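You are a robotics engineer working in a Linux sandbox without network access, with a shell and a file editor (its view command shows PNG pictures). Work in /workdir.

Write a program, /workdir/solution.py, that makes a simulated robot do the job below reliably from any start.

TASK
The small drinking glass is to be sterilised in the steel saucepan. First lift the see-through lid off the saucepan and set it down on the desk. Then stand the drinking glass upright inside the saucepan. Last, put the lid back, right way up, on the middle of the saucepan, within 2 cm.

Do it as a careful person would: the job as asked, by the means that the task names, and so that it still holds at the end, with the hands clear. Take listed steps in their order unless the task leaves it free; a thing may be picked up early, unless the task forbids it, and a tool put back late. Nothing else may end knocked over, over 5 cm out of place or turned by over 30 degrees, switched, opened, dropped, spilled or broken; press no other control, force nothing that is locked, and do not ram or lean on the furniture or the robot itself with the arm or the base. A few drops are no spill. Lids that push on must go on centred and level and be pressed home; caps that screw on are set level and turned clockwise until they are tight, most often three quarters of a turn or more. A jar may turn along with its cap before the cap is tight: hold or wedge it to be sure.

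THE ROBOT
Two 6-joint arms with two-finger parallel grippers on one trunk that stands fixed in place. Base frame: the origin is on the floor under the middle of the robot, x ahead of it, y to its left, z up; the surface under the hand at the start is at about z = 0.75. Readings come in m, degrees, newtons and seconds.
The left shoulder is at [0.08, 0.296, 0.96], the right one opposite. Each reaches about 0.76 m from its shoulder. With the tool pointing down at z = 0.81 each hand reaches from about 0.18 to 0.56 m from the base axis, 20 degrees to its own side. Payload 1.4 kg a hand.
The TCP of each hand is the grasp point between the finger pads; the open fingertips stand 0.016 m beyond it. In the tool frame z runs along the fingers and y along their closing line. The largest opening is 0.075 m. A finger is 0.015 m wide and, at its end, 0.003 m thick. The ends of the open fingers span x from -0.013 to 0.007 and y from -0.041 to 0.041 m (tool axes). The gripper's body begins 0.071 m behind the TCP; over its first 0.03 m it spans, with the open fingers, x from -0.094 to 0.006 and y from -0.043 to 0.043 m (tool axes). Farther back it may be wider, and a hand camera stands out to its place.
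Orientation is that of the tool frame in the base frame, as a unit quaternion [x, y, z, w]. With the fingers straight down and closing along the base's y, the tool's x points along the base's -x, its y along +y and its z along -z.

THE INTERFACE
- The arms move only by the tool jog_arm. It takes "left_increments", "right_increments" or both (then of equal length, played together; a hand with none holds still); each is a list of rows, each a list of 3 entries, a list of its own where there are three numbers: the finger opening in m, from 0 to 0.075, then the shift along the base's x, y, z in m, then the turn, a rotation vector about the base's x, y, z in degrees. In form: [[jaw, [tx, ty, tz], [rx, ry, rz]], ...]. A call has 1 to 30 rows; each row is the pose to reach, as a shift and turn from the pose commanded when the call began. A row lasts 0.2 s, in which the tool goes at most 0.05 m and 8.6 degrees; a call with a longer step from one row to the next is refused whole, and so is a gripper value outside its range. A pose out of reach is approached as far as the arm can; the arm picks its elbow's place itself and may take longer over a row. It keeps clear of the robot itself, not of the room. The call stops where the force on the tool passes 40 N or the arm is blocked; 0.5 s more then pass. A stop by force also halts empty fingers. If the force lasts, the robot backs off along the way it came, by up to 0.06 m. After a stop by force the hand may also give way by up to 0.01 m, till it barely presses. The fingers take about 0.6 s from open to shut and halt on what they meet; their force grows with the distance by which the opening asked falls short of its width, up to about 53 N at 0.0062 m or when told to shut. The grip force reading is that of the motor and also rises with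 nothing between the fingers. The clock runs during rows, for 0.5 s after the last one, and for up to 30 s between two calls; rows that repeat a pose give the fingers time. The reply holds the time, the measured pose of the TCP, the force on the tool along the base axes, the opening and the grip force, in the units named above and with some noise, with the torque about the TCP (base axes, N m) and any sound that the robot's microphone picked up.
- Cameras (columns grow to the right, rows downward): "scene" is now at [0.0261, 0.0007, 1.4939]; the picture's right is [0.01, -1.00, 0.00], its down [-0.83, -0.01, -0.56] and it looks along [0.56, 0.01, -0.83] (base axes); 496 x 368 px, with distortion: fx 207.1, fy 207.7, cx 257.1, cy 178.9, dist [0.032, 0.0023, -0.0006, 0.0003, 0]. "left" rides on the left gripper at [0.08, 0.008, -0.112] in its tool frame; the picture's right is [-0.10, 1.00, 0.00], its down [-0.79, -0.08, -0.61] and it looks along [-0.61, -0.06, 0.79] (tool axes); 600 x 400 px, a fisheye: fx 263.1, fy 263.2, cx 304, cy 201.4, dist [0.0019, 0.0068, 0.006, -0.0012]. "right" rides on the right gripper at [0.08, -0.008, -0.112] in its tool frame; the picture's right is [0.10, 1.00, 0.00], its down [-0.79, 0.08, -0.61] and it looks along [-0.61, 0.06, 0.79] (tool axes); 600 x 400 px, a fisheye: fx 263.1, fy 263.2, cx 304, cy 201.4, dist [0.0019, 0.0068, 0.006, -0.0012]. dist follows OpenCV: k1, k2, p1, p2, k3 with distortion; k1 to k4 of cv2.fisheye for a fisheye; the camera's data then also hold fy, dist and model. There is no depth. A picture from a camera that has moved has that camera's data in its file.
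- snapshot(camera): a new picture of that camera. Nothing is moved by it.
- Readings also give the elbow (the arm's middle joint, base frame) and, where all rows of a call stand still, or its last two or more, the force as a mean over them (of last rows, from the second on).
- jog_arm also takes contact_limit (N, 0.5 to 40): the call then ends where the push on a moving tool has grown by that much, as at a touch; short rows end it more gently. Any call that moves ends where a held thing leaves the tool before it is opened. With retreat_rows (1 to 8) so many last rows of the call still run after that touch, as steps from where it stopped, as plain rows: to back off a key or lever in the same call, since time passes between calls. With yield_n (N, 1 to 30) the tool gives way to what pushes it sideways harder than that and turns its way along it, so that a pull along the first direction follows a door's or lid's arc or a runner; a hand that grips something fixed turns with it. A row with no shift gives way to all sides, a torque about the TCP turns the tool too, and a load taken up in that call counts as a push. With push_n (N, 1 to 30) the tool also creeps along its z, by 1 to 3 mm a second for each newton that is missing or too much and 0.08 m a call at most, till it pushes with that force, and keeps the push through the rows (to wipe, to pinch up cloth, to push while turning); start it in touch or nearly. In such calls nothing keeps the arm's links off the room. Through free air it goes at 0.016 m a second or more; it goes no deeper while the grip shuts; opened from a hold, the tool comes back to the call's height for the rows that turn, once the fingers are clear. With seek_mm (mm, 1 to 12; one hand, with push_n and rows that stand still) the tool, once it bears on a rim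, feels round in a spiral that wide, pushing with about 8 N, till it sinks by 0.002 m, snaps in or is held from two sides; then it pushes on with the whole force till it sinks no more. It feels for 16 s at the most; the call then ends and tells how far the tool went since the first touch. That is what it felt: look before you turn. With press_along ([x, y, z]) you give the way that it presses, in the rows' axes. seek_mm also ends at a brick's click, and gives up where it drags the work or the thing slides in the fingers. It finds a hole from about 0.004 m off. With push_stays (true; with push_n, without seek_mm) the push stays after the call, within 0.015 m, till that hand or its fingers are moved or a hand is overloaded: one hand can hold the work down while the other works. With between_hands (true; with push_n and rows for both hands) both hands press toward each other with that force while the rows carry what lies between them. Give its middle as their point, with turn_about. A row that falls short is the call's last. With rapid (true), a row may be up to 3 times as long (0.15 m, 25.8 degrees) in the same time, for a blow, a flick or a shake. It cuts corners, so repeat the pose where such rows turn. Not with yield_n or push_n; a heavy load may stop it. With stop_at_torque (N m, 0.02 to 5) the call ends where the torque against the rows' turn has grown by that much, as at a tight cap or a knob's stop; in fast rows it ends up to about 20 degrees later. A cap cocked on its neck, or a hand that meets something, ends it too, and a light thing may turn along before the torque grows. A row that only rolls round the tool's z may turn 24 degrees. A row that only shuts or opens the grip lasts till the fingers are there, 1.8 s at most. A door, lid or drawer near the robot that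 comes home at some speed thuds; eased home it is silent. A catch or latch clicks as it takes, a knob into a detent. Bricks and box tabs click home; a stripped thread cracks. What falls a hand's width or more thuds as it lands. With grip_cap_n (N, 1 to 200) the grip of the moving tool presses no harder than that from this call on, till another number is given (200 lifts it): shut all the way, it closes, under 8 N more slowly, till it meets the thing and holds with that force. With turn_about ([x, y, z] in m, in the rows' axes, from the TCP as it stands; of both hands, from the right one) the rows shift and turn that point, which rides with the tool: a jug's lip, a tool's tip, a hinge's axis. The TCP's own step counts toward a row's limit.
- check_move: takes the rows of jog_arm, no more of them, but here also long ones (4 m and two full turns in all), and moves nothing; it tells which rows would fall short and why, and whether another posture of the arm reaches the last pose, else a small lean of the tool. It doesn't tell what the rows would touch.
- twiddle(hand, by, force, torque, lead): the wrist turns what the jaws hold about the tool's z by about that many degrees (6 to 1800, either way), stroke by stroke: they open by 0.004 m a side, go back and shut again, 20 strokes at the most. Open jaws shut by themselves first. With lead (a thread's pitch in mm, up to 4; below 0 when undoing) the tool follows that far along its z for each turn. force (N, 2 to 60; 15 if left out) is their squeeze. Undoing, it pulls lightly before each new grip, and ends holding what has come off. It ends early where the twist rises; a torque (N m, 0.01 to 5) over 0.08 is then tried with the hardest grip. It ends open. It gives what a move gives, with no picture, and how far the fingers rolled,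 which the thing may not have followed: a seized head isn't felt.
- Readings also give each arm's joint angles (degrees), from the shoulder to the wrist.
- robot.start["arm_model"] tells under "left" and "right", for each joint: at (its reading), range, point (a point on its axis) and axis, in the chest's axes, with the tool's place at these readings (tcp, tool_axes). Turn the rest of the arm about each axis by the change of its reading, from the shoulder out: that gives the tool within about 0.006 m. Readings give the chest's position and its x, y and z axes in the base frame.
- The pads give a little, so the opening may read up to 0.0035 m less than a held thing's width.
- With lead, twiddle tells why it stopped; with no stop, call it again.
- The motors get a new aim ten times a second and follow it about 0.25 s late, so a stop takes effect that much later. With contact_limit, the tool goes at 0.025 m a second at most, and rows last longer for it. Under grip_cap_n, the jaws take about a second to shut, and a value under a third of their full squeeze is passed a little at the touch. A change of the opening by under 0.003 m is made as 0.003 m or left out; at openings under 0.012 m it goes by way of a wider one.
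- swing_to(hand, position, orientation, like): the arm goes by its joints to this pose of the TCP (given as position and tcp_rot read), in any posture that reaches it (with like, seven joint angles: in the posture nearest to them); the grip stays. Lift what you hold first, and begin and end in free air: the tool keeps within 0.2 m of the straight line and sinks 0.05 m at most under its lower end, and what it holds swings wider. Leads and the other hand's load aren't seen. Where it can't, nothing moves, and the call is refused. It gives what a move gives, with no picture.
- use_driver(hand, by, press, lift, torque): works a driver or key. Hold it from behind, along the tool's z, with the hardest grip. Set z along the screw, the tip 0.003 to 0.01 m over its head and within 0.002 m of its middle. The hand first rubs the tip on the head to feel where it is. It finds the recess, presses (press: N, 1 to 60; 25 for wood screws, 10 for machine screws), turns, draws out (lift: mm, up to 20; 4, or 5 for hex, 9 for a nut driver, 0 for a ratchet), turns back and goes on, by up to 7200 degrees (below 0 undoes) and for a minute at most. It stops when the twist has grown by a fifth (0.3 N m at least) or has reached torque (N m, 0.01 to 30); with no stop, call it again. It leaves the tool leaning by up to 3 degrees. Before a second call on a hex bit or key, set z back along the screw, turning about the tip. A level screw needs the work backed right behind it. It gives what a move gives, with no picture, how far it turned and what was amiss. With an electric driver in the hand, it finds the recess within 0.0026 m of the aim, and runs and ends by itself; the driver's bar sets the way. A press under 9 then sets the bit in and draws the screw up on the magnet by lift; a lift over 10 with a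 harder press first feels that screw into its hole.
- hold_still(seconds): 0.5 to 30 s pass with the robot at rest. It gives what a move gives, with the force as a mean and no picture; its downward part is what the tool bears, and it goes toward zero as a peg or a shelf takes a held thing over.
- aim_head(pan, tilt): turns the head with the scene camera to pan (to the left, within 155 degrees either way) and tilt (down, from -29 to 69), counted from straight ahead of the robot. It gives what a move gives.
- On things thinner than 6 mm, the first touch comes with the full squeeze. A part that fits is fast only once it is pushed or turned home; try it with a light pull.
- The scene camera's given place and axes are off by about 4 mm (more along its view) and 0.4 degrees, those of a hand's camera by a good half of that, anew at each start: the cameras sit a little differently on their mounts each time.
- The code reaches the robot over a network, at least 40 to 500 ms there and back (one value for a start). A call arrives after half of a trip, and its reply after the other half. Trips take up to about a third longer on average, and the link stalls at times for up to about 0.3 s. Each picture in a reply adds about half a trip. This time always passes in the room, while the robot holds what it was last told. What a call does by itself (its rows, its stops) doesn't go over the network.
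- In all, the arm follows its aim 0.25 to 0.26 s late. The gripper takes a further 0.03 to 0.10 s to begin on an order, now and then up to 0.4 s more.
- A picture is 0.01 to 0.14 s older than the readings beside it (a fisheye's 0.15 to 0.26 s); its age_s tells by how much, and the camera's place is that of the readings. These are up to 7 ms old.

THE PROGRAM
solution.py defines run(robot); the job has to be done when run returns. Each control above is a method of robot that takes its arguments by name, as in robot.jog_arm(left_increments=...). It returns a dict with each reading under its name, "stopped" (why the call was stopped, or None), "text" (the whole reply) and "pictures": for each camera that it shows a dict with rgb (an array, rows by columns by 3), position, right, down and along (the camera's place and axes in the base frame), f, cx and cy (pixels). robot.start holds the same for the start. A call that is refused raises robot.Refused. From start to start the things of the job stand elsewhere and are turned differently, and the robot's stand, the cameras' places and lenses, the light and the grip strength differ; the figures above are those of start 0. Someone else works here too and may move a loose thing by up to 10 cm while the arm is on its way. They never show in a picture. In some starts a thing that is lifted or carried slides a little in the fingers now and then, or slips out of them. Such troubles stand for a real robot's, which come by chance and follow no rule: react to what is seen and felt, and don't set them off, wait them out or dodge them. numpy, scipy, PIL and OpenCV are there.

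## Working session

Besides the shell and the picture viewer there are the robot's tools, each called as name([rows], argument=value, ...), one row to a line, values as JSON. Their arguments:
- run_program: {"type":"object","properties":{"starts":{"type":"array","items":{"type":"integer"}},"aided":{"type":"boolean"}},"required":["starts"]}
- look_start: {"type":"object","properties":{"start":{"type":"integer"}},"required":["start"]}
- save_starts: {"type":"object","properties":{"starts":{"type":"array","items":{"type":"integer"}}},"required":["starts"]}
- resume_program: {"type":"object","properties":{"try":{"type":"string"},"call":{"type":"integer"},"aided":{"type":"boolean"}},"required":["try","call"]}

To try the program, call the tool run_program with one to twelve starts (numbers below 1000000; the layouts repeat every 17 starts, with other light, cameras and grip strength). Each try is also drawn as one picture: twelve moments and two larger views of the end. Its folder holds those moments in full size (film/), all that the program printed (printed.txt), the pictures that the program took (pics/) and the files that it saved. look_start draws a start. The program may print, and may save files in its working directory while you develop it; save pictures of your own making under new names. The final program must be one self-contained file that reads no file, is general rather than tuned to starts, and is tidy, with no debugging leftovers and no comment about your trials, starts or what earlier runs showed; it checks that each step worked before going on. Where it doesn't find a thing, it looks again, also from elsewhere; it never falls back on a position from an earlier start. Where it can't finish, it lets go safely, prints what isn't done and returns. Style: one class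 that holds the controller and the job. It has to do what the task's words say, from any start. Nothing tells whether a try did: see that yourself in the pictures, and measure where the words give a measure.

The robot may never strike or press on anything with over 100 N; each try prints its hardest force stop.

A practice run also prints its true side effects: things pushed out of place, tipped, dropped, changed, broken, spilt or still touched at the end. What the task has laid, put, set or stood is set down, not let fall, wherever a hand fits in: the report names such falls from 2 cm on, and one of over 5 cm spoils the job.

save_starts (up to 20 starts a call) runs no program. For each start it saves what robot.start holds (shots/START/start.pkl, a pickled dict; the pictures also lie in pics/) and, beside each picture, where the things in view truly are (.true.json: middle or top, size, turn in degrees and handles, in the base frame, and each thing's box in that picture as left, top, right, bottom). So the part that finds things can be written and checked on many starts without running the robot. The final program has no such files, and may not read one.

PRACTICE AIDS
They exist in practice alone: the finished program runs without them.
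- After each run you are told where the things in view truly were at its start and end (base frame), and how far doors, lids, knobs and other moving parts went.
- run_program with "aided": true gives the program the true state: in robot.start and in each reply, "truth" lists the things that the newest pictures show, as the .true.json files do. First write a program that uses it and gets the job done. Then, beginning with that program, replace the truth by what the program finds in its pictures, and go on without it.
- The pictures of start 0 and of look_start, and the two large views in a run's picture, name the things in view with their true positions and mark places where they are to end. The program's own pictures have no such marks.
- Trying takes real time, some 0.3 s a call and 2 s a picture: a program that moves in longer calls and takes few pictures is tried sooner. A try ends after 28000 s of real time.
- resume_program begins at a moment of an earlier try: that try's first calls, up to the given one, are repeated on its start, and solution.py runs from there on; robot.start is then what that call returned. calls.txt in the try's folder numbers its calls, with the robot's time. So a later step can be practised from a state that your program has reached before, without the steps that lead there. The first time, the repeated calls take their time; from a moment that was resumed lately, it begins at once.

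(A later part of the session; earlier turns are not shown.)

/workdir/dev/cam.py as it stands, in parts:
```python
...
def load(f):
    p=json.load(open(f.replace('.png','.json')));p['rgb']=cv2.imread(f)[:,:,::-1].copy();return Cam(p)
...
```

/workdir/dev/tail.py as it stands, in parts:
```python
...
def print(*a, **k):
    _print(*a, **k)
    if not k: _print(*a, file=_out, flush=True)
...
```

```bash
cd /workdir && python3 - <<'E'
import glob,re,collections
tot=collections.Counter(); 
for p in sorted(glob.glob('runs/*_start*/printed.txt')):
    run,start=re.match(r'runs/(\d+)_start(\d+)',p).groups(); start=int(start)
    t=open(p).read()
    tot[start%17]+=1
    g=t.count('glass has left'); l=t.count('lid has left')
    if g or l or start%17==11: print(run,start,'layout',start%17,'glass',g,'lid',l)
print(sorted(tot.items()))
E
cat dev/tail.py; cat dev/mk.sh; sed -n 34,56p runs/025_start250013/calls.txt | tr '\n' ';'
```

```text
005 28 layout 11 glass 0 lid 0
006 11 layout 11 glass 0 lid 0
010 11 layout 11 glass 0 lid 0
011 11 layout 11 glass 0 lid 0
011 7 layout 7 glass 0 lid 1
012 39 layout 5 glass 0 lid 1
013 1 layout 1 glass 1 lid 0
013 11 layout 11 glass 0 lid 0
013 2 layout 2 glass 4 lid 0
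013 5 layout 5 glass 0 lid 1
013 9 layout 9 glass 1 lid 0
014 10 layout 10 glass 0 lid 1
014 11 layout 11 glass 0 lid 0
014 12 layout 12 glass 1 lid 0
014 13 layout 13 glass 1 lid 0
014 7 layout 7 glass 0 lid 1
015 42 layout 8 glass 0 lid 1
015 43 layout 9 glass 1 lid 1
015 45 layout 11 glass 0 lid 0
016 54 layout 3 glass 0 lid 1
016 61 layout 10 glass 0 lid 2
016 62 layout 11 glass 0 lid 0
017 11 layout 11 glass 0 lid 0
017 28 layout 11 glass 0 lid 0
017 45 layout 11 glass 0 lid 0
017 62 layout 11 glass 0 lid 0
017 79 layout 11 glass 0 lid 0
017 80 layout 12 glass 0 lid 2
017 96 layout 11 glass 0 lid 0
018 11 layout 11 glass 0 lid 0
018 28 layout 11 glass 0 lid 1
018 45 layout 11 glass 0 lid 2
018 62 layout 11 glass 0 lid 0
018 79 layout 11 glass 0 lid 0
018 96 layout 11 glass 0 lid 0
019 0 layout 0 glass 1 lid 0
019 113 layout 11 glass 0 lid 0
019 130 layout 11 glass 0 lid 0
019 28 layout 11 glass 1 lid 1
019 45 layout 11 glass 0 lid 0
019 62 layout 11 glass 0 lid 0
019 96 layout 11 glass 0 lid 0
020 130 layout 11 glass 0 lid 1
020 147 layout 11 glass 0 lid 0
020 28 layout 11 glass 0 lid 0
020 62 layout 11 glass 0 lid 0
021 0 layout 0 glass 1 lid 2
021 11 layout 11 glass 0 lid 0
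021 12 layout 12 glass 1 lid 0
021 2 layout 2 glass 1 lid 0
021 5 layout 5 glass 0 lid 1
022 215 layout 11 glass 0 lid 0
023 1001 layout 15 glass 0 lid 1
023 1002 layout 16 glass 0 lid 3
024 2014 layout 8 glass 0 lid 1
024 2015 layout 9 glass 0 lid 1
024 2017 layout 11 glass 1 lid 0
025 250013 layout 11 glass 1 lid 0
[(0, 16), (1, 10), (2, 12), (3, 8), (4, 7), (5, 11), (6, 9), (7, 8), (8, 14), (9, 8), (10, 11), (11, 34), (12, 13), (13, 8), (14, 8), (15, 11), (16, 10)]


# ---------------- development logging ----------------
import pickle, sys, time, traceback
np.set_printoptions(precision=4, suppress=True, linewidth=200)
LOG = []; MOVES = []
_out = open('log.txt', 'w')
def say(*a): print(*a, file=_out, flush=True)
_print = print
def print(*a, **k):
    _print(*a, **k)
    if not k: _print(*a, file=_out, flush=True)
_find_rim = find_rim
def find_rim(view, thing, guess, reach, rise=0.024, **k):
    r = _find_rim(view, thing, guess, reach, rise, **k)
    LOG[-1].setdefault('finds', []).append(dict(thing=thing.name, guess=guess.copy(), reach=reach, rise=rise, usable=np.packbits(view.usable > .5),
        vp=view.position.copy(), vq=view.turn.as_quat(), res=r and dict(vars(r))))
    say('    find', thing.name, 'None' if r is None else f'{r.centre} d={((r.centre-guess)*1000).round(1)} n={np.degrees(r.normal[:2]).round(1)} share {r.share:.2f} sup {r.support:.2f}')
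    return r
class Dev(GlassIntoSaucepan):
    ncall = 0
    def send(self, control, **a):
        self.ncall += 1
        r = super().send(control, **a)
        if r['stopped'] or 'out of reach' in r['text'] or 'sound' in r['text']:
            print('  !!', self.ncall, r['stopped'], [l[:150] for l in r['text'].split('\n') if 'reach' in l or 'sound' in l])
        return r
    def joints(self, hand, p, t): return joint_angles(self.arms[hand], p[None], t)[0][0]
    def glide(self, hand, position, turn, speed, **k):
        q0 = self.joints(hand, *self.reading(hand)); sag = self.lag[hand].copy()
        try: return super().glide(hand, position, turn, speed, **k)
        finally:
            p, t = self.pose(hand); q1 = self.joints(hand, *self.reading(hand)); qc = self.joints(hand, *self.aim[hand])
            who = [f.name for f in traceback.extract_stack()[-3:-1]]
            MOVES.append(dict(hand=hand, q0=q0, q1=q1, qc=qc, sag=sag, held=self.held and self.held.thing.name, who=who, speed=speed, arm=vars(self.arms[hand])))
            say(f'   #{self.ncall} {who[0][:8]}/{who[1][:8]} {hand[0]} at {p} err {((p-position)*1000).round(1)} {(t*turn.inv()).as_rotvec(degrees=True).round(1)} sag {np.degrees(sag[:4]).round(1)} el {np.degrees(q1[2]):.0f} F {self.state[hand+"_contact_force"]} w {self.state[hand+"_gripper_width"]}')
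    def set_fingers(self, hand, opening, squeeze=200):
        super().set_fingers(hand, opening, squeeze)
        say(f'  fingers#{self.ncall}', opening, self.state[hand+'_gripper_width'], self.state[hand+'_gripper_force'], self.reading(hand)[0])
    def look(self, camera):
        v = super().look(camera)
        names = [f.name for f in traceback.extract_stack()[:-1]]
        tag = '/'.join([n for n in names[max(i for i, n in enumerate(names) if n == 'run') + 1:] if n != 'advance'][:2])
        tr = {x['name']: x for x in self.state.get('truth') or [] if 'centre' in x}
        LOG.append(dict(tag=tag, cam=camera, call=self.ncall, pic=self.state['pictures'][camera], truth=tr, trim={h: self.trim[h].as_quat() for h in HANDS},
                        held=self.held and (self.held.thing.name, self.held.centre, self.held.normal),
                        st={k: x for k, x in self.state.items() if k not in ('pictures', 'text', 'arm_model', 'truth')}))
        say(f'  LOOK {len(LOG)-1} #{self.ncall} t={self.state["time_s"]}', tag, camera, [(n[-5:], x['centre'], x['tilt']) for n, x in tr.items() if 'sauce' in n or 'glass' in n])
        return v
    def read_desk(self, view, **k):
        r = super().read_desk(view, **k)
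        say('  desk', r, 'pan', self.pan, 'handle', None if self.handle is None else np.degrees(np.arctan2(self.handle[1], self.handle[0])).round(), 'lid', self.lid, 'glass', self.glass)
        return r
    def adopt(self, s):
        say('PLAN', s.hand, s.lean, int(s.swing), s.point.round(3).tolist(), round(float(s.cost), 1))
        return super().adopt(s)
def run(robot):
    try: Dev(robot).run()
    finally:
        pickle.dump(LOG, open('log.pkl', 'wb')); pickle.dump(MOVES, open('moves.pkl', 'wb'))
cat dev/core.py dev/tail.py > solution.py
34 76.9 s jog_arm;35 77.1 s snapshot;36 80.0 s jog_arm;37 82.7 s jog_arm;38 85.2 s jog_arm;39 85.5 s snapshot;40 88.8 s jog_arm;41 91.1 s jog_arm;42 92.8 s jog_arm;43 94.5 s jog_arm;44 100.4 s jog_arm;45 101.6 s aim_head;46 101.8 s snapshot;47 110.4 s jog_arm;48 111.7 s jog_arm;49 111.9 s snapshot;50 115.0 s jog_arm;51 115.2 s snapshot;52 118.2 s jog_arm;53 119.5 s jog_arm;54 120.8 s jog_arm;55 122.1 s jog_arm;56 124.9 s jog_arm;
```

```bash
cd /workdir && python3 - <<'E'
import cv2, numpy as np, glob, os, json
d='runs/025_start250013/pics/'
names=sorted(os.path.basename(p) for p in glob.glob(d+'*_left.png'))
print(names)
names=[n for n in names if 46<=int(n[:3])<=95]
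tiles=[]
for n in names[:8]:
    j=json.load(open(d+n[:-4]+'.json')); print(n, np.round(j['position'],3), np.round(j['along'],2))
    im=cv2.imread(d+n)[20:300,160:440]; im=np.clip(im.astype(float)*1.4,0,255).astype(np.uint8); im=cv2.resize(im,(360,360)); cv2.putText(im,n,(5,18),0,0.6,(0,255,255),2); tiles.append(im)
while len(tiles)%4: tiles.append(np.zeros_like(tiles[0]))
cv2.imwrite('dev/slips250013.png',np.vstack([np.hstack(tiles[i:i+4]) for i in range(0,len(tiles),4)]))
E
```

```text
['000_left.png', '008_left.png', '010_left.png', '016_left.png', '022_left.png', '043_left.png', '045_left.png', '051_left.png', '064_left.png', '066_left.png', '075_left.png', '080_left.png', '083_left.png', '085_left.png', '088_left.png', '098_left.png', '106_left.png', '109_left.png', '111_left.png', '114_left.png', '119_left.png', '124_left.png', '131_left.png', '141_left.png']
051_left.png [ 0.292 -0.042  0.85 ] [ 0.48 -0.87 -0.04]
064_left.png [0.268 0.003 0.934] [ 0.51 -0.86 -0.05]
066_left.png [ 0.286 -0.02   0.867] [ 0.5  -0.86 -0.05]
075_left.png [ 0.297 -0.034  0.848] [ 0.51 -0.86 -0.04]
080_left.png [0.488 0.107 0.964] [ 0.88 -0.48 -0.04]
083_left.png [0.522 0.101 0.937] [ 0.88 -0.48 -0.05]
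085_left.png [0.539 0.091 0.877] [ 0.88 -0.48 -0.05]
088_left.png [0.551 0.084 0.845] [ 0.88 -0.48 -0.05]
```

View /workdir/dev/slips250013.png

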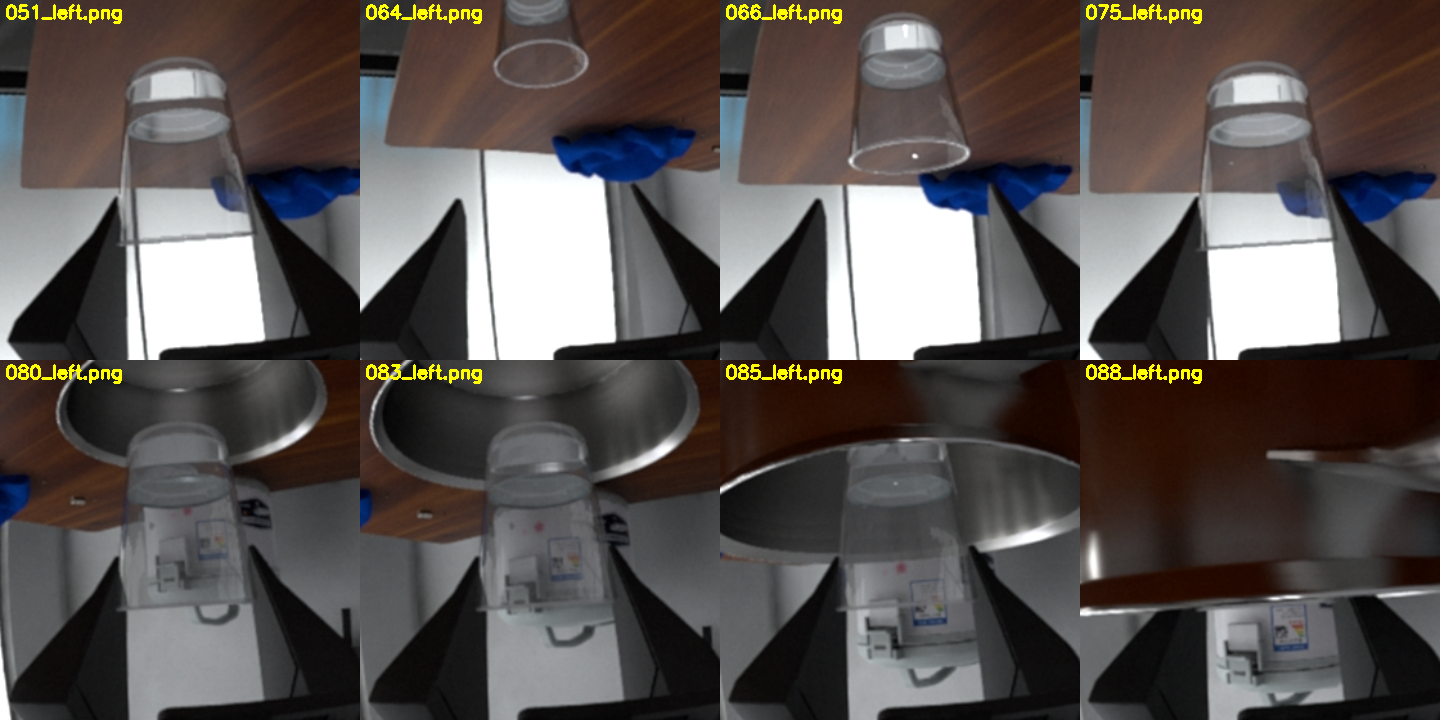

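```bash
cd /workdir && (cat dev/core.py dev/tail.py; echo; echo "GLASS.squeeze = 8") > solution.py && tail -3 solution.py
```

```text
        pickle.dump(LOG, open('log.pkl', 'wb')); pickle.dump(MOVES, open('moves.pkl', 'wb'))

GLASS.squeeze = 8
```

run_program(starts=[215,62,79,96], aided=true)

```text
start 215: the program ran to its end; ended at 237 s after 104 calls; force stops 0; side effects: none; picture: runs/026_start215/film.png
truly, at the start (base frame, m): saucepan lid middle [0.669, 0.02, 0.865], turned 137.0 degrees; repair desk top [0.722, 0.05, 0.75], turned -90.0 degrees; small glass middle [0.359, -0.164, 0.786], turned -148.0 degrees; saucepan middle [0.608, 0.076, 0.799], turned 137.0 degrees
truly, at the end (base frame, m): saucepan lid middle [0.668, 0.021, 0.865], turned 136.0 degrees; repair desk top [0.722, 0.05, 0.75], turned -90.0 degrees; small glass middle [0.674, 0.017, 0.791], turned -116.0 degrees; saucepan middle [0.608, 0.076, 0.799], turned 137.0 degrees
truly, parts that move: lid latch turns from 0 (shut) to 60 (open) degrees: -0 at the start, -0 to -0 on the way, -0 at the end; cook lever slides from 0 (shut) to 12 (open) mm: -0 at the start, -0 to -0 on the way, -0 at the end; rice cooker lid turns from 0 (shut) to 93 (open) degrees: -0 at the start, -0 to -0 on the way, -0 at the end
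Setback: the lid is 6 cm from where it was seen.
Done: the glass stands in the saucepan and the lid is back on.

start 62: the program ran to its end; ended at 206 s after 102 calls; force stops 0; side effects: none; picture: runs/026_start62/film.png
truly, at the start (base frame, m): saucepan lid middle [0.669, 0.02, 0.865], turned 137.0 degrees; repair desk top [0.722, 0.05, 0.75], turned -90.0 degrees; small glass middle [0.359, -0.164, 0.786], turned -148.0 degrees; saucepan middle [0.608, 0.076, 0.799], turned 137.0 degrees
truly, at the end (base frame, m): saucepan lid middle [0.668, 0.019, 0.865], turned 137.0 degrees; repair desk top [0.722, 0.05, 0.75], turned -90.0 degrees; small glass middle [0.662, 0.022, 0.791], turned -116.0 degrees; saucepan middle [0.608, 0.076, 0.799], turned 137.0 degrees
truly, parts that move: lid latch turns from 0 (shut) to 60 (open) degrees: -0 at the start, -0 to -0 on the way, -0 at the end; cook lever slides from 0 (shut) to 12 (open) mm: -0 at the start, -0 to -0 on the way, -0 at the end; rice cooker lid turns from 0 (shut) to 93 (open) degrees: -0 at the start, -0 to -0 on the way, -0 at the end
Done: the glass stands in the saucepan and the lid is back on.

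start 79: the program ran to its end; ended at 216 s after 100 calls; force stops 0; side effects: none; picture: runs/026_start79/film.png
truly, at the start (base frame, m): saucepan lid middle [0.669, 0.02, 0.865], turned 137.0 degrees; repair desk top [0.722, 0.05, 0.75], turned -90.0 degrees; small glass middle [0.359, -0.164, 0.786], turned -148.0 degrees; saucepan middle [0.608, 0.076, 0.799], turned 137.0 degrees
truly, at the end (base frame, m): saucepan lid middle [0.668, 0.019, 0.866], turned 136.0 degrees; repair desk top [0.722, 0.05, 0.75], turned -90.0 degrees; small glass middle [0.67, 0.018, 0.791], turned -115.0 degrees; saucepan top [0.669, 0.02, 0.755], turned 137.0 degrees; saucepan middle [0.608, 0.076, 0.799], turned 137.0 degrees
truly, parts that move: lid latch turns from 0 (shut) to 60 (open) degrees: -0 at the start, -0 to -0 on the way, -0 at the end; cook lever slides from 0 (shut) to 12 (open) mm: -0 at the start, -0 to -0 on the way, -0 at the end; rice cooker lid turns from 0 (shut) to 93 (open) degrees: -0 at the start, -0 to -0 on the way, -0 at the end
Done: the glass stands in the saucepan and the lid is back on.

start 96: the program ran to its end; ended at 206 s after 96 calls; force stops 0; side effects: none; picture: runs/026_start96/film.png
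truly, at the start (base frame, m): saucepan lid middle [0.669, 0.02, 0.865], turned 137.0 degrees; repair desk top [0.722, 0.05, 0.75], turned -90.0 degrees; small glass middle [0.359, -0.164, 0.786], turned -148.0 degrees; saucepan middle [0.608, 0.076, 0.799], turned 137.0 degrees
truly, at the end (base frame, m): saucepan lid middle [0.668, 0.017, 0.866], turned 135.0 degrees; repair desk top [0.722, 0.05, 0.75], turned -90.0 degrees; small glass middle [0.681, 0.007, 0.791], turned -116.0 degrees; saucepan top [0.669, 0.018, 0.755], turned 137.0 degrees; saucepan middle [0.608, 0.075, 0.799], turned 137.0 degrees
truly, parts that move: lid latch turns from 0 (shut) to 60 (open) degrees: -0 at the start, -0 to -0 on the way, -0 at the end; cook lever slides from 0 (shut) to 12 (open) mm: -0 at the start, -0 to -0 on the way, -0 at the end; rice cooker lid turns from 0 (shut) to 93 (open) degrees: -0 at the start, -0 to -0 on the way, -0 at the end
Done: the glass stands in the saucepan and the lid is back on.
```

```bash
cd /workdir && cp dev/core.py solution.py && md5sum solution.py && for d in runs/026_*; do echo $d; grep -n "fingers#\|PLAN\|Setback" $d/log.txt | cut -c1-110; done
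```

```text
7c8e69ee35d6dc5d339cdd17dceb9821  solution.py
runs/026_start215
5:PLAN left 55 8 [0.671, 0.016, 0.889] 5.5
13:  fingers#10 0.0 0.039 53.8 [0.6766 0.0198 0.885 ]
16:PLAN left 55 -8 [0.43, 0.37, 0.803] 3.5
29:  fingers#25 0.075 0.0749 0.0 [0.4342 0.3693 0.7968]
37:PLAN left 50 0 [0.36, -0.167, 0.81] 2.1
46:  fingers#39 0.0 0.0566 6.4 [ 0.3621 -0.1661  0.8121]
49:PLAN left 50 0 [0.668, 0.015, 0.815] 13.2
67:  fingers#56 0.069 0.0686 0.1 [0.6785 0.0162 0.8166]
76:PLAN left 45 0 [0.428, 0.364, 0.803] 1.4
81:Setback: the lid is 6 cm from where it was seen.
87:PLAN left 45 0 [0.456, 0.312, 0.803] 1.4
98:  fingers#79 0.0 0.039 54.2 [0.4625 0.3174 0.7962]
103:PLAN left 60 8 [0.668, 0.015, 0.889] 6.8
124:  fingers#98 0.075 0.0749 0.0 [0.6779 0.0199 0.8894]
runs/026_start62
5:PLAN left 60 8 [0.688, 0.022, 0.889] 5.5
14:  fingers#11 0.0 0.0393 53.9 [0.6768 0.0191 0.8869]
18:PLAN left 60 0 [0.44, 0.45, 0.803] 5.3
30:  fingers#26 0.075 0.0749 0.0 [0.4451 0.453  0.7987]
38:PLAN left 50 0 [0.371, -0.168, 0.81] 2.1
47:  fingers#40 0.0 0.0567 6.2 [ 0.3614 -0.168   0.8142]
50:PLAN left 50 0 [0.676, 0.026, 0.815] 16.6
68:  fingers#57 0.069 0.0686 0.1 [0.6674 0.0201 0.8184]
77:PLAN left 45 0 [0.444, 0.456, 0.803] 1.4
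88:  fingers#72 0.0 0.039 54.2 [0.4469 0.4518 0.7994]
92:PLAN left 60 8 [0.685, 0.022, 0.889] 8.4
119:  fingers#96 0.075 0.0749 0.1 [0.6726 0.0197 0.8917]
runs/026_start79
5:PLAN left 55 8 [0.673, 0.028, 0.889] 4.8
13:  fingers#10 0.0 0.04 53.9 [0.6709 0.0215 0.8865]
17:PLAN left 55 0 [0.43, 0.38, 0.803] 3.5
29:  fingers#25 0.075 0.0748 0.1 [0.4345 0.3805 0.7978]
37:PLAN left 50 0 [0.362, -0.159, 0.81] 2.1
46:  fingers#39 0.0 0.057 6.9 [ 0.358  -0.1638  0.814 ]
49:PLAN left 50 0 [0.671, 0.029, 0.815] 12.6
67:  fingers#56 0.069 0.0691 0.1 [0.6696 0.0173 0.8168]
76:PLAN left 45 0 [0.431, 0.389, 0.803] 1.4
87:  fingers#71 0.0 0.04 54.2 [0.4336 0.3793 0.7974]
91:PLAN left 60 8 [0.671, 0.029, 0.889] 6.6
117:  fingers#94 0.075 0.0748 0.0 [0.6668 0.0216 0.889 ]
runs/026_start96
5:PLAN left 60 8 [0.683, 0.021, 0.889] 5.0
13:  fingers#10 0.0 0.0399 53.9 [0.6688 0.0175 0.8839]
16:PLAN left 60 0 [0.44, 0.44, 0.803] 5.2
29:  fingers#25 0.075 0.075 0.1 [0.4391 0.4418 0.7953]
37:PLAN left 55 0 [0.369, -0.167, 0.81] 3.0
46:  fingers#39 0.0 0.057 5.9 [ 0.3542 -0.1634  0.8137]
49:PLAN left 55 0 [0.69, 0.015, 0.815] 14.7
67:  fingers#56 0.069 0.069 0.1 [0.678  0.0079 0.8161]
76:PLAN left 45 0 [0.443, 0.443, 0.803] 1.4
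87:  fingers#71 0.0 0.0399 53.9 [0.441  0.4378 0.797 ]
91:PLAN left 60 8 [0.68, 0.019, 0.889] 8.1
113:  fingers#90 0.075 0.0747 0.0 [0.6674 0.0199 0.8886]
```

run_program(starts=[5100,5101,5103,5104,5105,5107,5110,5111,5113,5114,5115,5116], aided=false)

```text
start 5100: the program ran to its end; ended at 218 s after 102 calls; force stops 0; side effects: none; picture: runs/027_start5100/film.png
truly, at the start (base frame, m): saucepan lid middle [0.572, 0.131, 0.865], turned 38.0 degrees; repair desk top [0.672, 0.1, 0.75], turned -90.0 degrees; small glass middle [0.314, 0.006, 0.786], turned -21.0 degrees; saucepan top [0.572, 0.131, 0.755], turned 38.0 degrees; saucepan middle [0.638, 0.182, 0.799], turned 38.0 degrees
truly, at the end (base frame, m): saucepan lid middle [0.573, 0.131, 0.865], turned 38.0 degrees; repair desk top [0.672, 0.1, 0.75], turned -90.0 degrees; small glass middle [0.583, 0.13, 0.791], turned 9.0 degrees; saucepan top [0.572, 0.131, 0.755], turned 38.0 degrees; saucepan middle [0.638, 0.182, 0.799], turned 38.0 degrees
truly, parts that move: lid latch turns from 0 (shut) to 60 (open) degrees: -0 at the start, -0 to -0 on the way, -0 at the end; cook lever slides from 0 (shut) to 12 (open) mm: -0 at the start, -0 to -0 on the way, -0 at the end
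Done: the glass stands in the saucepan and the lid is back on.

start 5101: the program ran to its end; ended at 174 s after 97 calls; force stops 0; side effects: none; picture: runs/027_start5101/film.png
truly, at the start (base frame, m): saucepan lid middle [0.512, 0.025, 0.865], turned -92.0 degrees; repair desk top [0.622, 0.1, 0.75], turned -90.0 degrees; small glass middle [0.345, -0.14, 0.786], turned -126.0 degrees; saucepan middle [0.509, -0.058, 0.799], turned -92.0 degrees
truly, at the end (base frame, m): saucepan lid middle [0.511, 0.024, 0.865], turned -94.0 degrees; repair desk top [0.622, 0.1, 0.75], turned -90.0 degrees; small glass middle [0.516, 0.023, 0.791], turned -107.0 degrees; saucepan top [0.512, 0.025, 0.755], turned -92.0 degrees; saucepan middle [0.508, -0.059, 0.799], turned -92.0 degrees; microfibre cloth middle [0.596, -0.38, 0.772], its own corners [[0.626, -0.292, 0.753], [0.708, -0.46, 0.757], [0.566, -0.461, 0.759], [0.538, -0.3, 0.753]], 38% lying open
truly, parts that move: lid latch turns from 0 (shut) to 60 (open) degrees: -0 at the start, -0 to -0 on the way, -0 at the end; cook lever slides from 0 (shut) to 12 (open) mm: -0 at the start, -0 to -0 on the way, -0 at the end; power bank button slides from 0 (shut) to 1 (open) mm: -0 at the start, -0 to -0 on the way, -0 at the end
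Done: the glass stands in the saucepan and the lid is back on.

start 5103: the program ran to its end; ended at 178 s after 95 calls; force stops 0; side effects: none; picture: runs/027_start5103/film.png
truly, at the start (base frame, m): saucepan lid middle [0.528, 0.174, 0.865], turned -142.0 degrees; repair desk top [0.622, 0.1, 0.75], turned -90.0 degrees; small glass middle [0.265, -0.179, 0.786], turned 110.0 degrees; saucepan top [0.528, 0.174, 0.755], turned -142.0 degrees; saucepan middle [0.463, 0.122, 0.799], turned -142.0 degrees
truly, at the end (base frame, m): saucepan lid middle [0.529, 0.175, 0.866], turned -142.0 degrees; repair desk top [0.622, 0.1, 0.75], turned -90.0 degrees; small glass middle [0.54, 0.17, 0.791], turned 162.0 degrees; saucepan top [0.528, 0.174, 0.755], turned -142.0 degrees; saucepan middle [0.463, 0.122, 0.799], turned -142.0 degrees
truly, parts that move: lid latch turns from 0 (shut) to 60 (open) degrees: -0 at the start, -0 to -0 on the way, -0 at the end; cook lever slides from 0 (shut) to 12 (open) mm: -0 at the start, -0 to -0 on the way, -0 at the end; pen button slides from 0 (shut) to 5 (open) mm: -0 at the start, -0 to -0 on the way, -0 at the end
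Done: the glass stands in the saucepan and the lid is back on.

start 5104: the program ran to its end; ended at 237 s after 126 calls; force stops 0; side effects: none; picture: runs/027_start5104/film.png
truly, at the start (base frame, m): saucepan lid middle [0.564, 0.11, 0.865], turned 136.0 degrees; repair desk top [0.672, 0.1, 0.75], turned -90.0 degrees; small glass middle [0.272, -0.077, 0.786], turned 69.0 degrees; saucepan top [0.564, 0.11, 0.755], turned 136.0 degrees; saucepan middle [0.504, 0.168, 0.799], turned 136.0 degrees
truly, at the end (base frame, m): saucepan lid middle [0.564, 0.11, 0.866], turned 116.0 degrees; repair desk top [0.672, 0.1, 0.75], turned -90.0 degrees; small glass middle [0.569, 0.109, 0.791], turned 123.0 degrees; saucepan top [0.564, 0.11, 0.755], turned 136.0 degrees; saucepan middle [0.504, 0.167, 0.799], turned 136.0 degrees
truly, parts that move: lid latch turns from 0 (shut) to 60 (open) degrees: -0 at the start, -0 to -0 on the way, -0 at the end; cook lever slides from 0 (shut) to 12 (open) mm: -0 at the start, -0 to -0 on the way, -0 at the end
Setback: the glass has left the fingers.
Setback: the lid is 5 cm from where it was seen.
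Done: the glass stands in the saucepan and the lid is back on.

start 5105: the program ran to its end; ended at 196 s after 104 calls; force stops 0; side effects: none; picture: runs/027_start5105/film.png
truly, at the start (base frame, m): saucepan lid middle [0.609, 0.135, 0.865], turned -84.0 degrees; repair desk top [0.672, 0.1, 0.75], turned -90.0 degrees; small glass middle [0.42, -0.023, 0.786], turned 123.0 degrees; saucepan top [0.609, 0.135, 0.755], turned -84.0 degrees; saucepan middle [0.617, 0.052, 0.799], turned -84.0 degrees
truly, at the end (base frame, m): saucepan lid middle [0.609, 0.133, 0.866], turned -83.0 degrees; repair desk top [0.672, 0.1, 0.75], turned -90.0 degrees; small glass middle [0.628, 0.129, 0.791], turned 147.0 degrees; saucepan top [0.609, 0.135, 0.755], turned -84.0 degrees; saucepan middle [0.617, 0.052, 0.799], turned -84.0 degrees
truly, parts that move: lid latch turns from 0 (shut) to 60 (open) degrees: -0 at the start, -0 to -0 on the way, -0 at the end; cook lever slides from 0 (shut) to 12 (open) mm: -0 at the start, -0 to -0 on the way, -0 at the end; power bank button slides from 0 (shut) to 1 (open) mm: -0 at the start, -0 to -0 on the way, -0 at the end; rice cooker lid turns from 0 (shut) to 93 (open) degrees: -0 at the start, -0 to -0 on the way, -0 at the end
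Done: the glass stands in the saucepan and the lid is back on.

start 5107: the program ran to its end; ended at 204 s after 107 calls; force stops 0; side effects: none; picture: runs/027_start5107/film.png
truly, at the start (base frame, m): saucepan lid middle [0.41, 0.062, 0.865], turned 111.0 degrees; repair desk top [0.622, 0.1, 0.75], turned -90.0 degrees; small glass middle [0.28, -0.12, 0.786], turned 151.0 degrees; saucepan top [0.41, 0.062, 0.755], turned 111.0 degrees; saucepan middle [0.38, 0.139, 0.799], turned 111.0 degrees; microfibre cloth middle [0.596, -0.38, 0.772], its own corners [[0.626, -0.292, 0.753], [0.708, -0.46, 0.757], [0.566, -0.461, 0.759], [0.538, -0.3, 0.753]], 38% lying open
truly, at the end (base frame, m): saucepan lid middle [0.41, 0.062, 0.865], turned 104.0 degrees; repair desk top [0.622, 0.1, 0.75], turned -90.0 degrees; small glass middle [0.415, 0.069, 0.791], turned 157.0 degrees; saucepan top [0.41, 0.062, 0.755], turned 111.0 degrees; saucepan middle [0.38, 0.139, 0.799], turned 111.0 degrees; microfibre cloth middle [0.596, -0.38, 0.772], its own corners [[0.626, -0.292, 0.753], [0.708, -0.46, 0.757], [0.566, -0.461, 0.759], [0.538, -0.3, 0.753]], 38% lying open
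truly, parts that move: lid latch turns from 0 (shut) to 60 (open) degrees: -0 at the start, -0 to -0 on the way, -0 at the end
Setback: the lid is 6 cm from where it was seen.
Done: the glass stands in the saucepan and the lid is back on.

start 5110: the program ran to its end; ended at 201 s after 97 calls; force stops 0; side effects: none; picture: runs/027_start5110/film.png
truly, at the start (base frame, m): saucepan lid middle [0.604, -0.087, 0.865], turned 103.0 degrees; repair desk top [0.672, 0.05, 0.75], turned -90.0 degrees; small glass middle [0.328, -0.09, 0.786], turned -104.0 degrees; saucepan top [0.604, -0.087, 0.755], turned 103.0 degrees; saucepan middle [0.585, -0.006, 0.799], turned 103.0 degrees
truly, at the end (base frame, m): saucepan lid middle [0.605, -0.086, 0.865], turned 113.0 degrees; repair desk top [0.672, 0.05, 0.75], turned -90.0 degrees; small glass middle [0.622, -0.078, 0.791], turned -120.0 degrees; saucepan top [0.605, -0.087, 0.755], turned 104.0 degrees; saucepan middle [0.585, -0.006, 0.799], turned 104.0 degrees
truly, parts that move: lid latch turns from 0 (shut) to 60 (open) degrees: -0 at the start, -0 to -0 on the way, -0 at the end; rice cooker lid turns from 0 (shut) to 93 (open) degrees: -0 at the start, -0 to -0 on the way, -0 at the end; cook lever slides from 0 (shut) to 12 (open) mm: -0 at the start, -0 to -0 on the way, -0 at the end
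Done: the glass stands in the saucepan and the lid is back on.

start 5111: the program ran to its end; ended at 190 s after 98 calls; force stops 0; side effects: none; picture: runs/027_start5111/film.png
truly, at the start (base frame, m): saucepan lid middle [0.669, 0.02, 0.865], turned 138.0 degrees; small glass middle [0.359, -0.164, 0.786], turned -148.0 degrees; saucepan middle [0.608, 0.076, 0.799], turned 138.0 degrees
truly, at the end (base frame, m): saucepan lid middle [0.669, 0.021, 0.866], turned 137.0 degrees; repair desk top [0.722, 0.05, 0.75], turned -90.0 degrees; small glass middle [0.683, 0.016, 0.791], turned -110.0 degrees; saucepan top [0.669, 0.02, 0.755], turned 138.0 degrees; saucepan middle [0.608, 0.076, 0.799], turned 138.0 degrees
truly, parts that move: lid latch turns from 0 (shut) to 60 (open) degrees: -0 at the start, -0 to -0 on the way, -0 at the end; cook lever slides from 0 (shut) to 12 (open) mm: -0 at the start, -0 to -0 on the way, -0 at the end; rice cooker lid turns from 0 (shut) to 93 (open) degrees: -0 at the start, -0 to -0 on the way, -0 at the end
Done: the glass stands in the saucepan and the lid is back on.

start 5113: the program ran to its end; ended at 195 s after 108 calls; force stops 0; side effects: none; picture: runs/027_start5113/film.png
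truly, at the start (base frame, m): saucepan lid middle [0.608, 0.106, 0.865], turned -95.0 degrees; repair desk top [0.672, 0.15, 0.75], turned -90.0 degrees; small glass middle [0.384, -0.006, 0.786], turned 110.0 degrees; saucepan middle [0.601, 0.023, 0.799], turned -95.0 degrees
truly, at the end (base frame, m): saucepan lid middle [0.608, 0.104, 0.866], turned -95.0 degrees; repair desk top [0.672, 0.15, 0.75], turned -90.0 degrees; small glass middle [0.626, 0.1, 0.791], turned 134.0 degrees; saucepan top [0.608, 0.106, 0.755], turned -95.0 degrees; saucepan middle [0.601, 0.023, 0.799], turned -95.0 degrees
truly, parts that move: lid latch turns from 0 (shut) to 60 (open) degrees: -0 at the start, -0 to -0 on the way, -0 at the end; cook lever slides from 0 (shut) to 12 (open) mm: -0 at the start, -0 to -0 on the way, -0 at the end; rice cooker lid turns from 0 (shut) to 93 (open) degrees: -0 at the start, -0 to -0 on the way, -0 at the end
Setback: the lid is 6 cm from where it was seen.
Done: the glass stands in the saucepan and the lid is back on.

start 5114: the program ran to its end; ended at 181 s after 100 calls; force stops 0; side effects: none; picture: runs/027_start5114/film.png
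truly, at the start (base frame, m): saucepan lid middle [0.515, 0.215, 0.865], turned -40.0 degrees; repair desk top [0.672, 0.15, 0.75], turned -90.0 degrees; small glass middle [0.406, -0.169, 0.786], turned 160.0 degrees; saucepan top [0.515, 0.215, 0.755], turned -40.0 degrees; saucepan middle [0.579, 0.161, 0.799], turned -40.0 degrees
truly, at the end (base frame, m): saucepan lid middle [0.516, 0.214, 0.866], turned -39.0 degrees; repair desk top [0.672, 0.15, 0.75], turned -90.0 degrees; small glass middle [0.533, 0.211, 0.791], turned -161.0 degrees; saucepan top [0.515, 0.215, 0.755], turned -40.0 degrees; saucepan middle [0.579, 0.161, 0.799], turned -40.0 degrees
truly, parts that move: lid latch turns from 0 (shut) to 60 (open) degrees: -0 at the start, -0 to -0 on the way, -0 at the end
Done: the glass stands in the saucepan and the lid is back on.

start 5115: the program ran to its end; ended at 197 s after 96 calls; force stops 0; side effects: none; picture: runs/027_start5115/film.png
truly, at the start (base frame, m): saucepan lid middle [0.497, 0.11, 0.865], turned 154.0 degrees; small glass middle [0.44, -0.166, 0.786], turned 81.0 degrees; saucepan top [0.497, 0.11, 0.755], turned 154.0 degrees; saucepan middle [0.422, 0.147, 0.799], turned 154.0 degrees
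truly, at the end (base frame, m): saucepan lid middle [0.498, 0.111, 0.865], turned 154.0 degrees; small glass middle [0.51, 0.123, 0.791], turned 104.0 degrees; saucepan top [0.497, 0.11, 0.755], turned 154.0 degrees; saucepan middle [0.423, 0.146, 0.799], turned 154.0 degrees; microfibre cloth middle [0.596, -0.33, 0.772], its own corners [[0.626, -0.242, 0.753], [0.708, -0.41, 0.757], [0.566, -0.411, 0.759], [0.538, -0.25, 0.753]], 38% lying open
truly, parts that move: lid latch turns from 0 (shut) to 60 (open) degrees: -0 at the start, -0 to -0 on the way, -0 at the end; cook lever slides from 0 (shut) to 12 (open) mm: -0 at the start, -0 to -0 on the way, -0 at the end; power bank button slides from 0 (shut) to 1 (open) mm: -0 at the start, -0 to -0 on the way, -0 at the end
Done: the glass stands in the saucepan and the lid is back on.

start 5116: the program ran to its end; ended at 194 s after 107 calls; force stops 0; side effects: none; picture: runs/027_start5116/film.png
truly, at the start (base frame, m): saucepan lid middle [0.498, 0.04, 0.865], turned -172.0 degrees; repair desk top [0.672, 0.05, 0.75], turned -90.0 degrees; small glass middle [0.453, -0.27, 0.786], turned -49.0 degrees; saucepan top [0.498, 0.04, 0.755], turned -172.0 degrees; saucepan middle [0.416, 0.028, 0.799], turned -172.0 degrees
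truly, at the end (base frame, m): saucepan lid middle [0.498, 0.039, 0.866], turned 172.0 degrees; repair desk top [0.672, 0.05, 0.75], turned -90.0 degrees; small glass middle [0.512, 0.05, 0.791], turned -16.0 degrees; saucepan top [0.498, 0.04, 0.755], turned -172.0 degrees; saucepan middle [0.416, 0.028, 0.799], turned -172.0 degrees
truly, parts that move: lid latch turns from 0 (shut) to 60 (open) degrees: -0 at the start, -0 to -0 on the way, -0 at the end; power bank button slides from 0 (shut) to 1 (open) mm: -0 at the start, -0 to -0 on the way, -0 at the end; cook lever slides from 0 (shut) to 12 (open) mm: -0 at the start, -0 to -0 on the way, -0 at the end
Setback: the lid is 5 cm from where it was seen.
Done: the glass stands in the saucepan and the lid is back on.
```

View /workdir/runs/027_start5104/film.png

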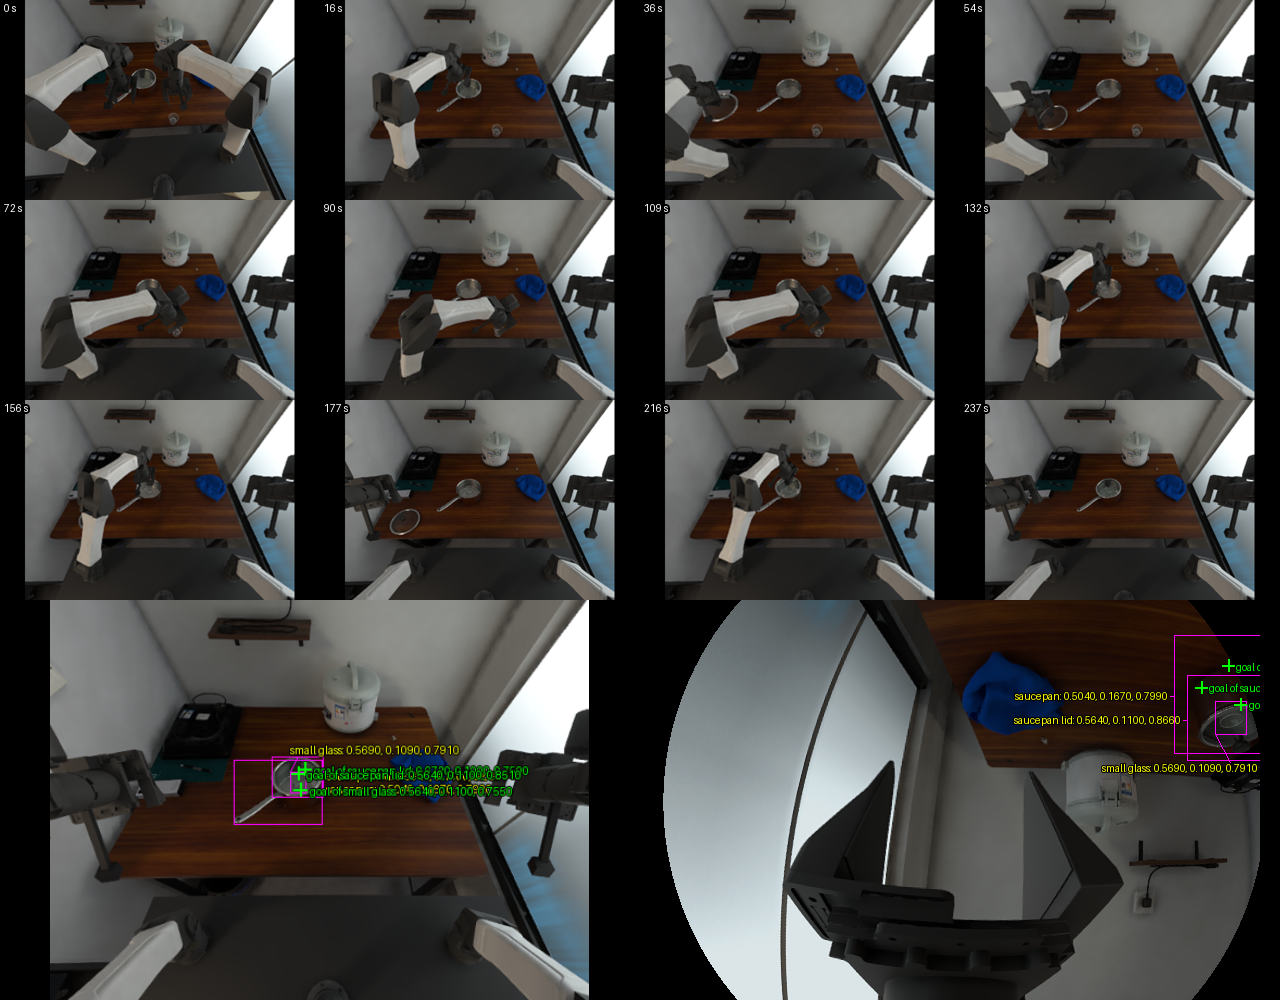

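```bash
cd /workdir && cmp solution.py dev/core.py && cmp solution.py runs/027_start5116/solution.py && cmp solution.py runs/022_start204/solution.py && echo "same file" && python3 - <<'E'
import glob,re
ps=[p for r in ('022','023','024','025','027') for p in glob.glob(f'runs/{r}_start*/printed.txt')]
T={p:open(p).read() for p in ps}
print(len(ps),'tries; done',sum('Done:' in t for t in T.values()))
for key in ('lid has left','glass has left','from where it was seen'):
    print(key, sum(t.count(key) for t in T.values()),'times in',sum(key in t for t in T.values()),'tries')
print('tries with any slip',sum('has left' in t for t in T.values()))
print(sorted({l for t in T.values() for l in t.splitlines()}))
print('layouts',len({int(re.search(r'start(\d+)',p).group(1))%17 for p in ps}))
E
```

```text
same file
60 tries; done 60
lid has left 6 times in 4 tries
glass has left 3 times in 3 tries
from where it was seen 9 times in 9 tries
tries with any slip 7
['Done: the glass stands in the saucepan and the lid is back on.', 'Setback: the glass has left the fingers.', 'Setback: the lid has left the fingers.', 'Setback: the lid is 10 cm from where it was seen.', 'Setback: the lid is 5 cm from where it was seen.', 'Setback: the lid is 6 cm from where it was seen.', 'Setback: the lid is 7 cm from where it was seen.', 'Setback: the lid is 8 cm from where it was seen.']
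layouts 17
```

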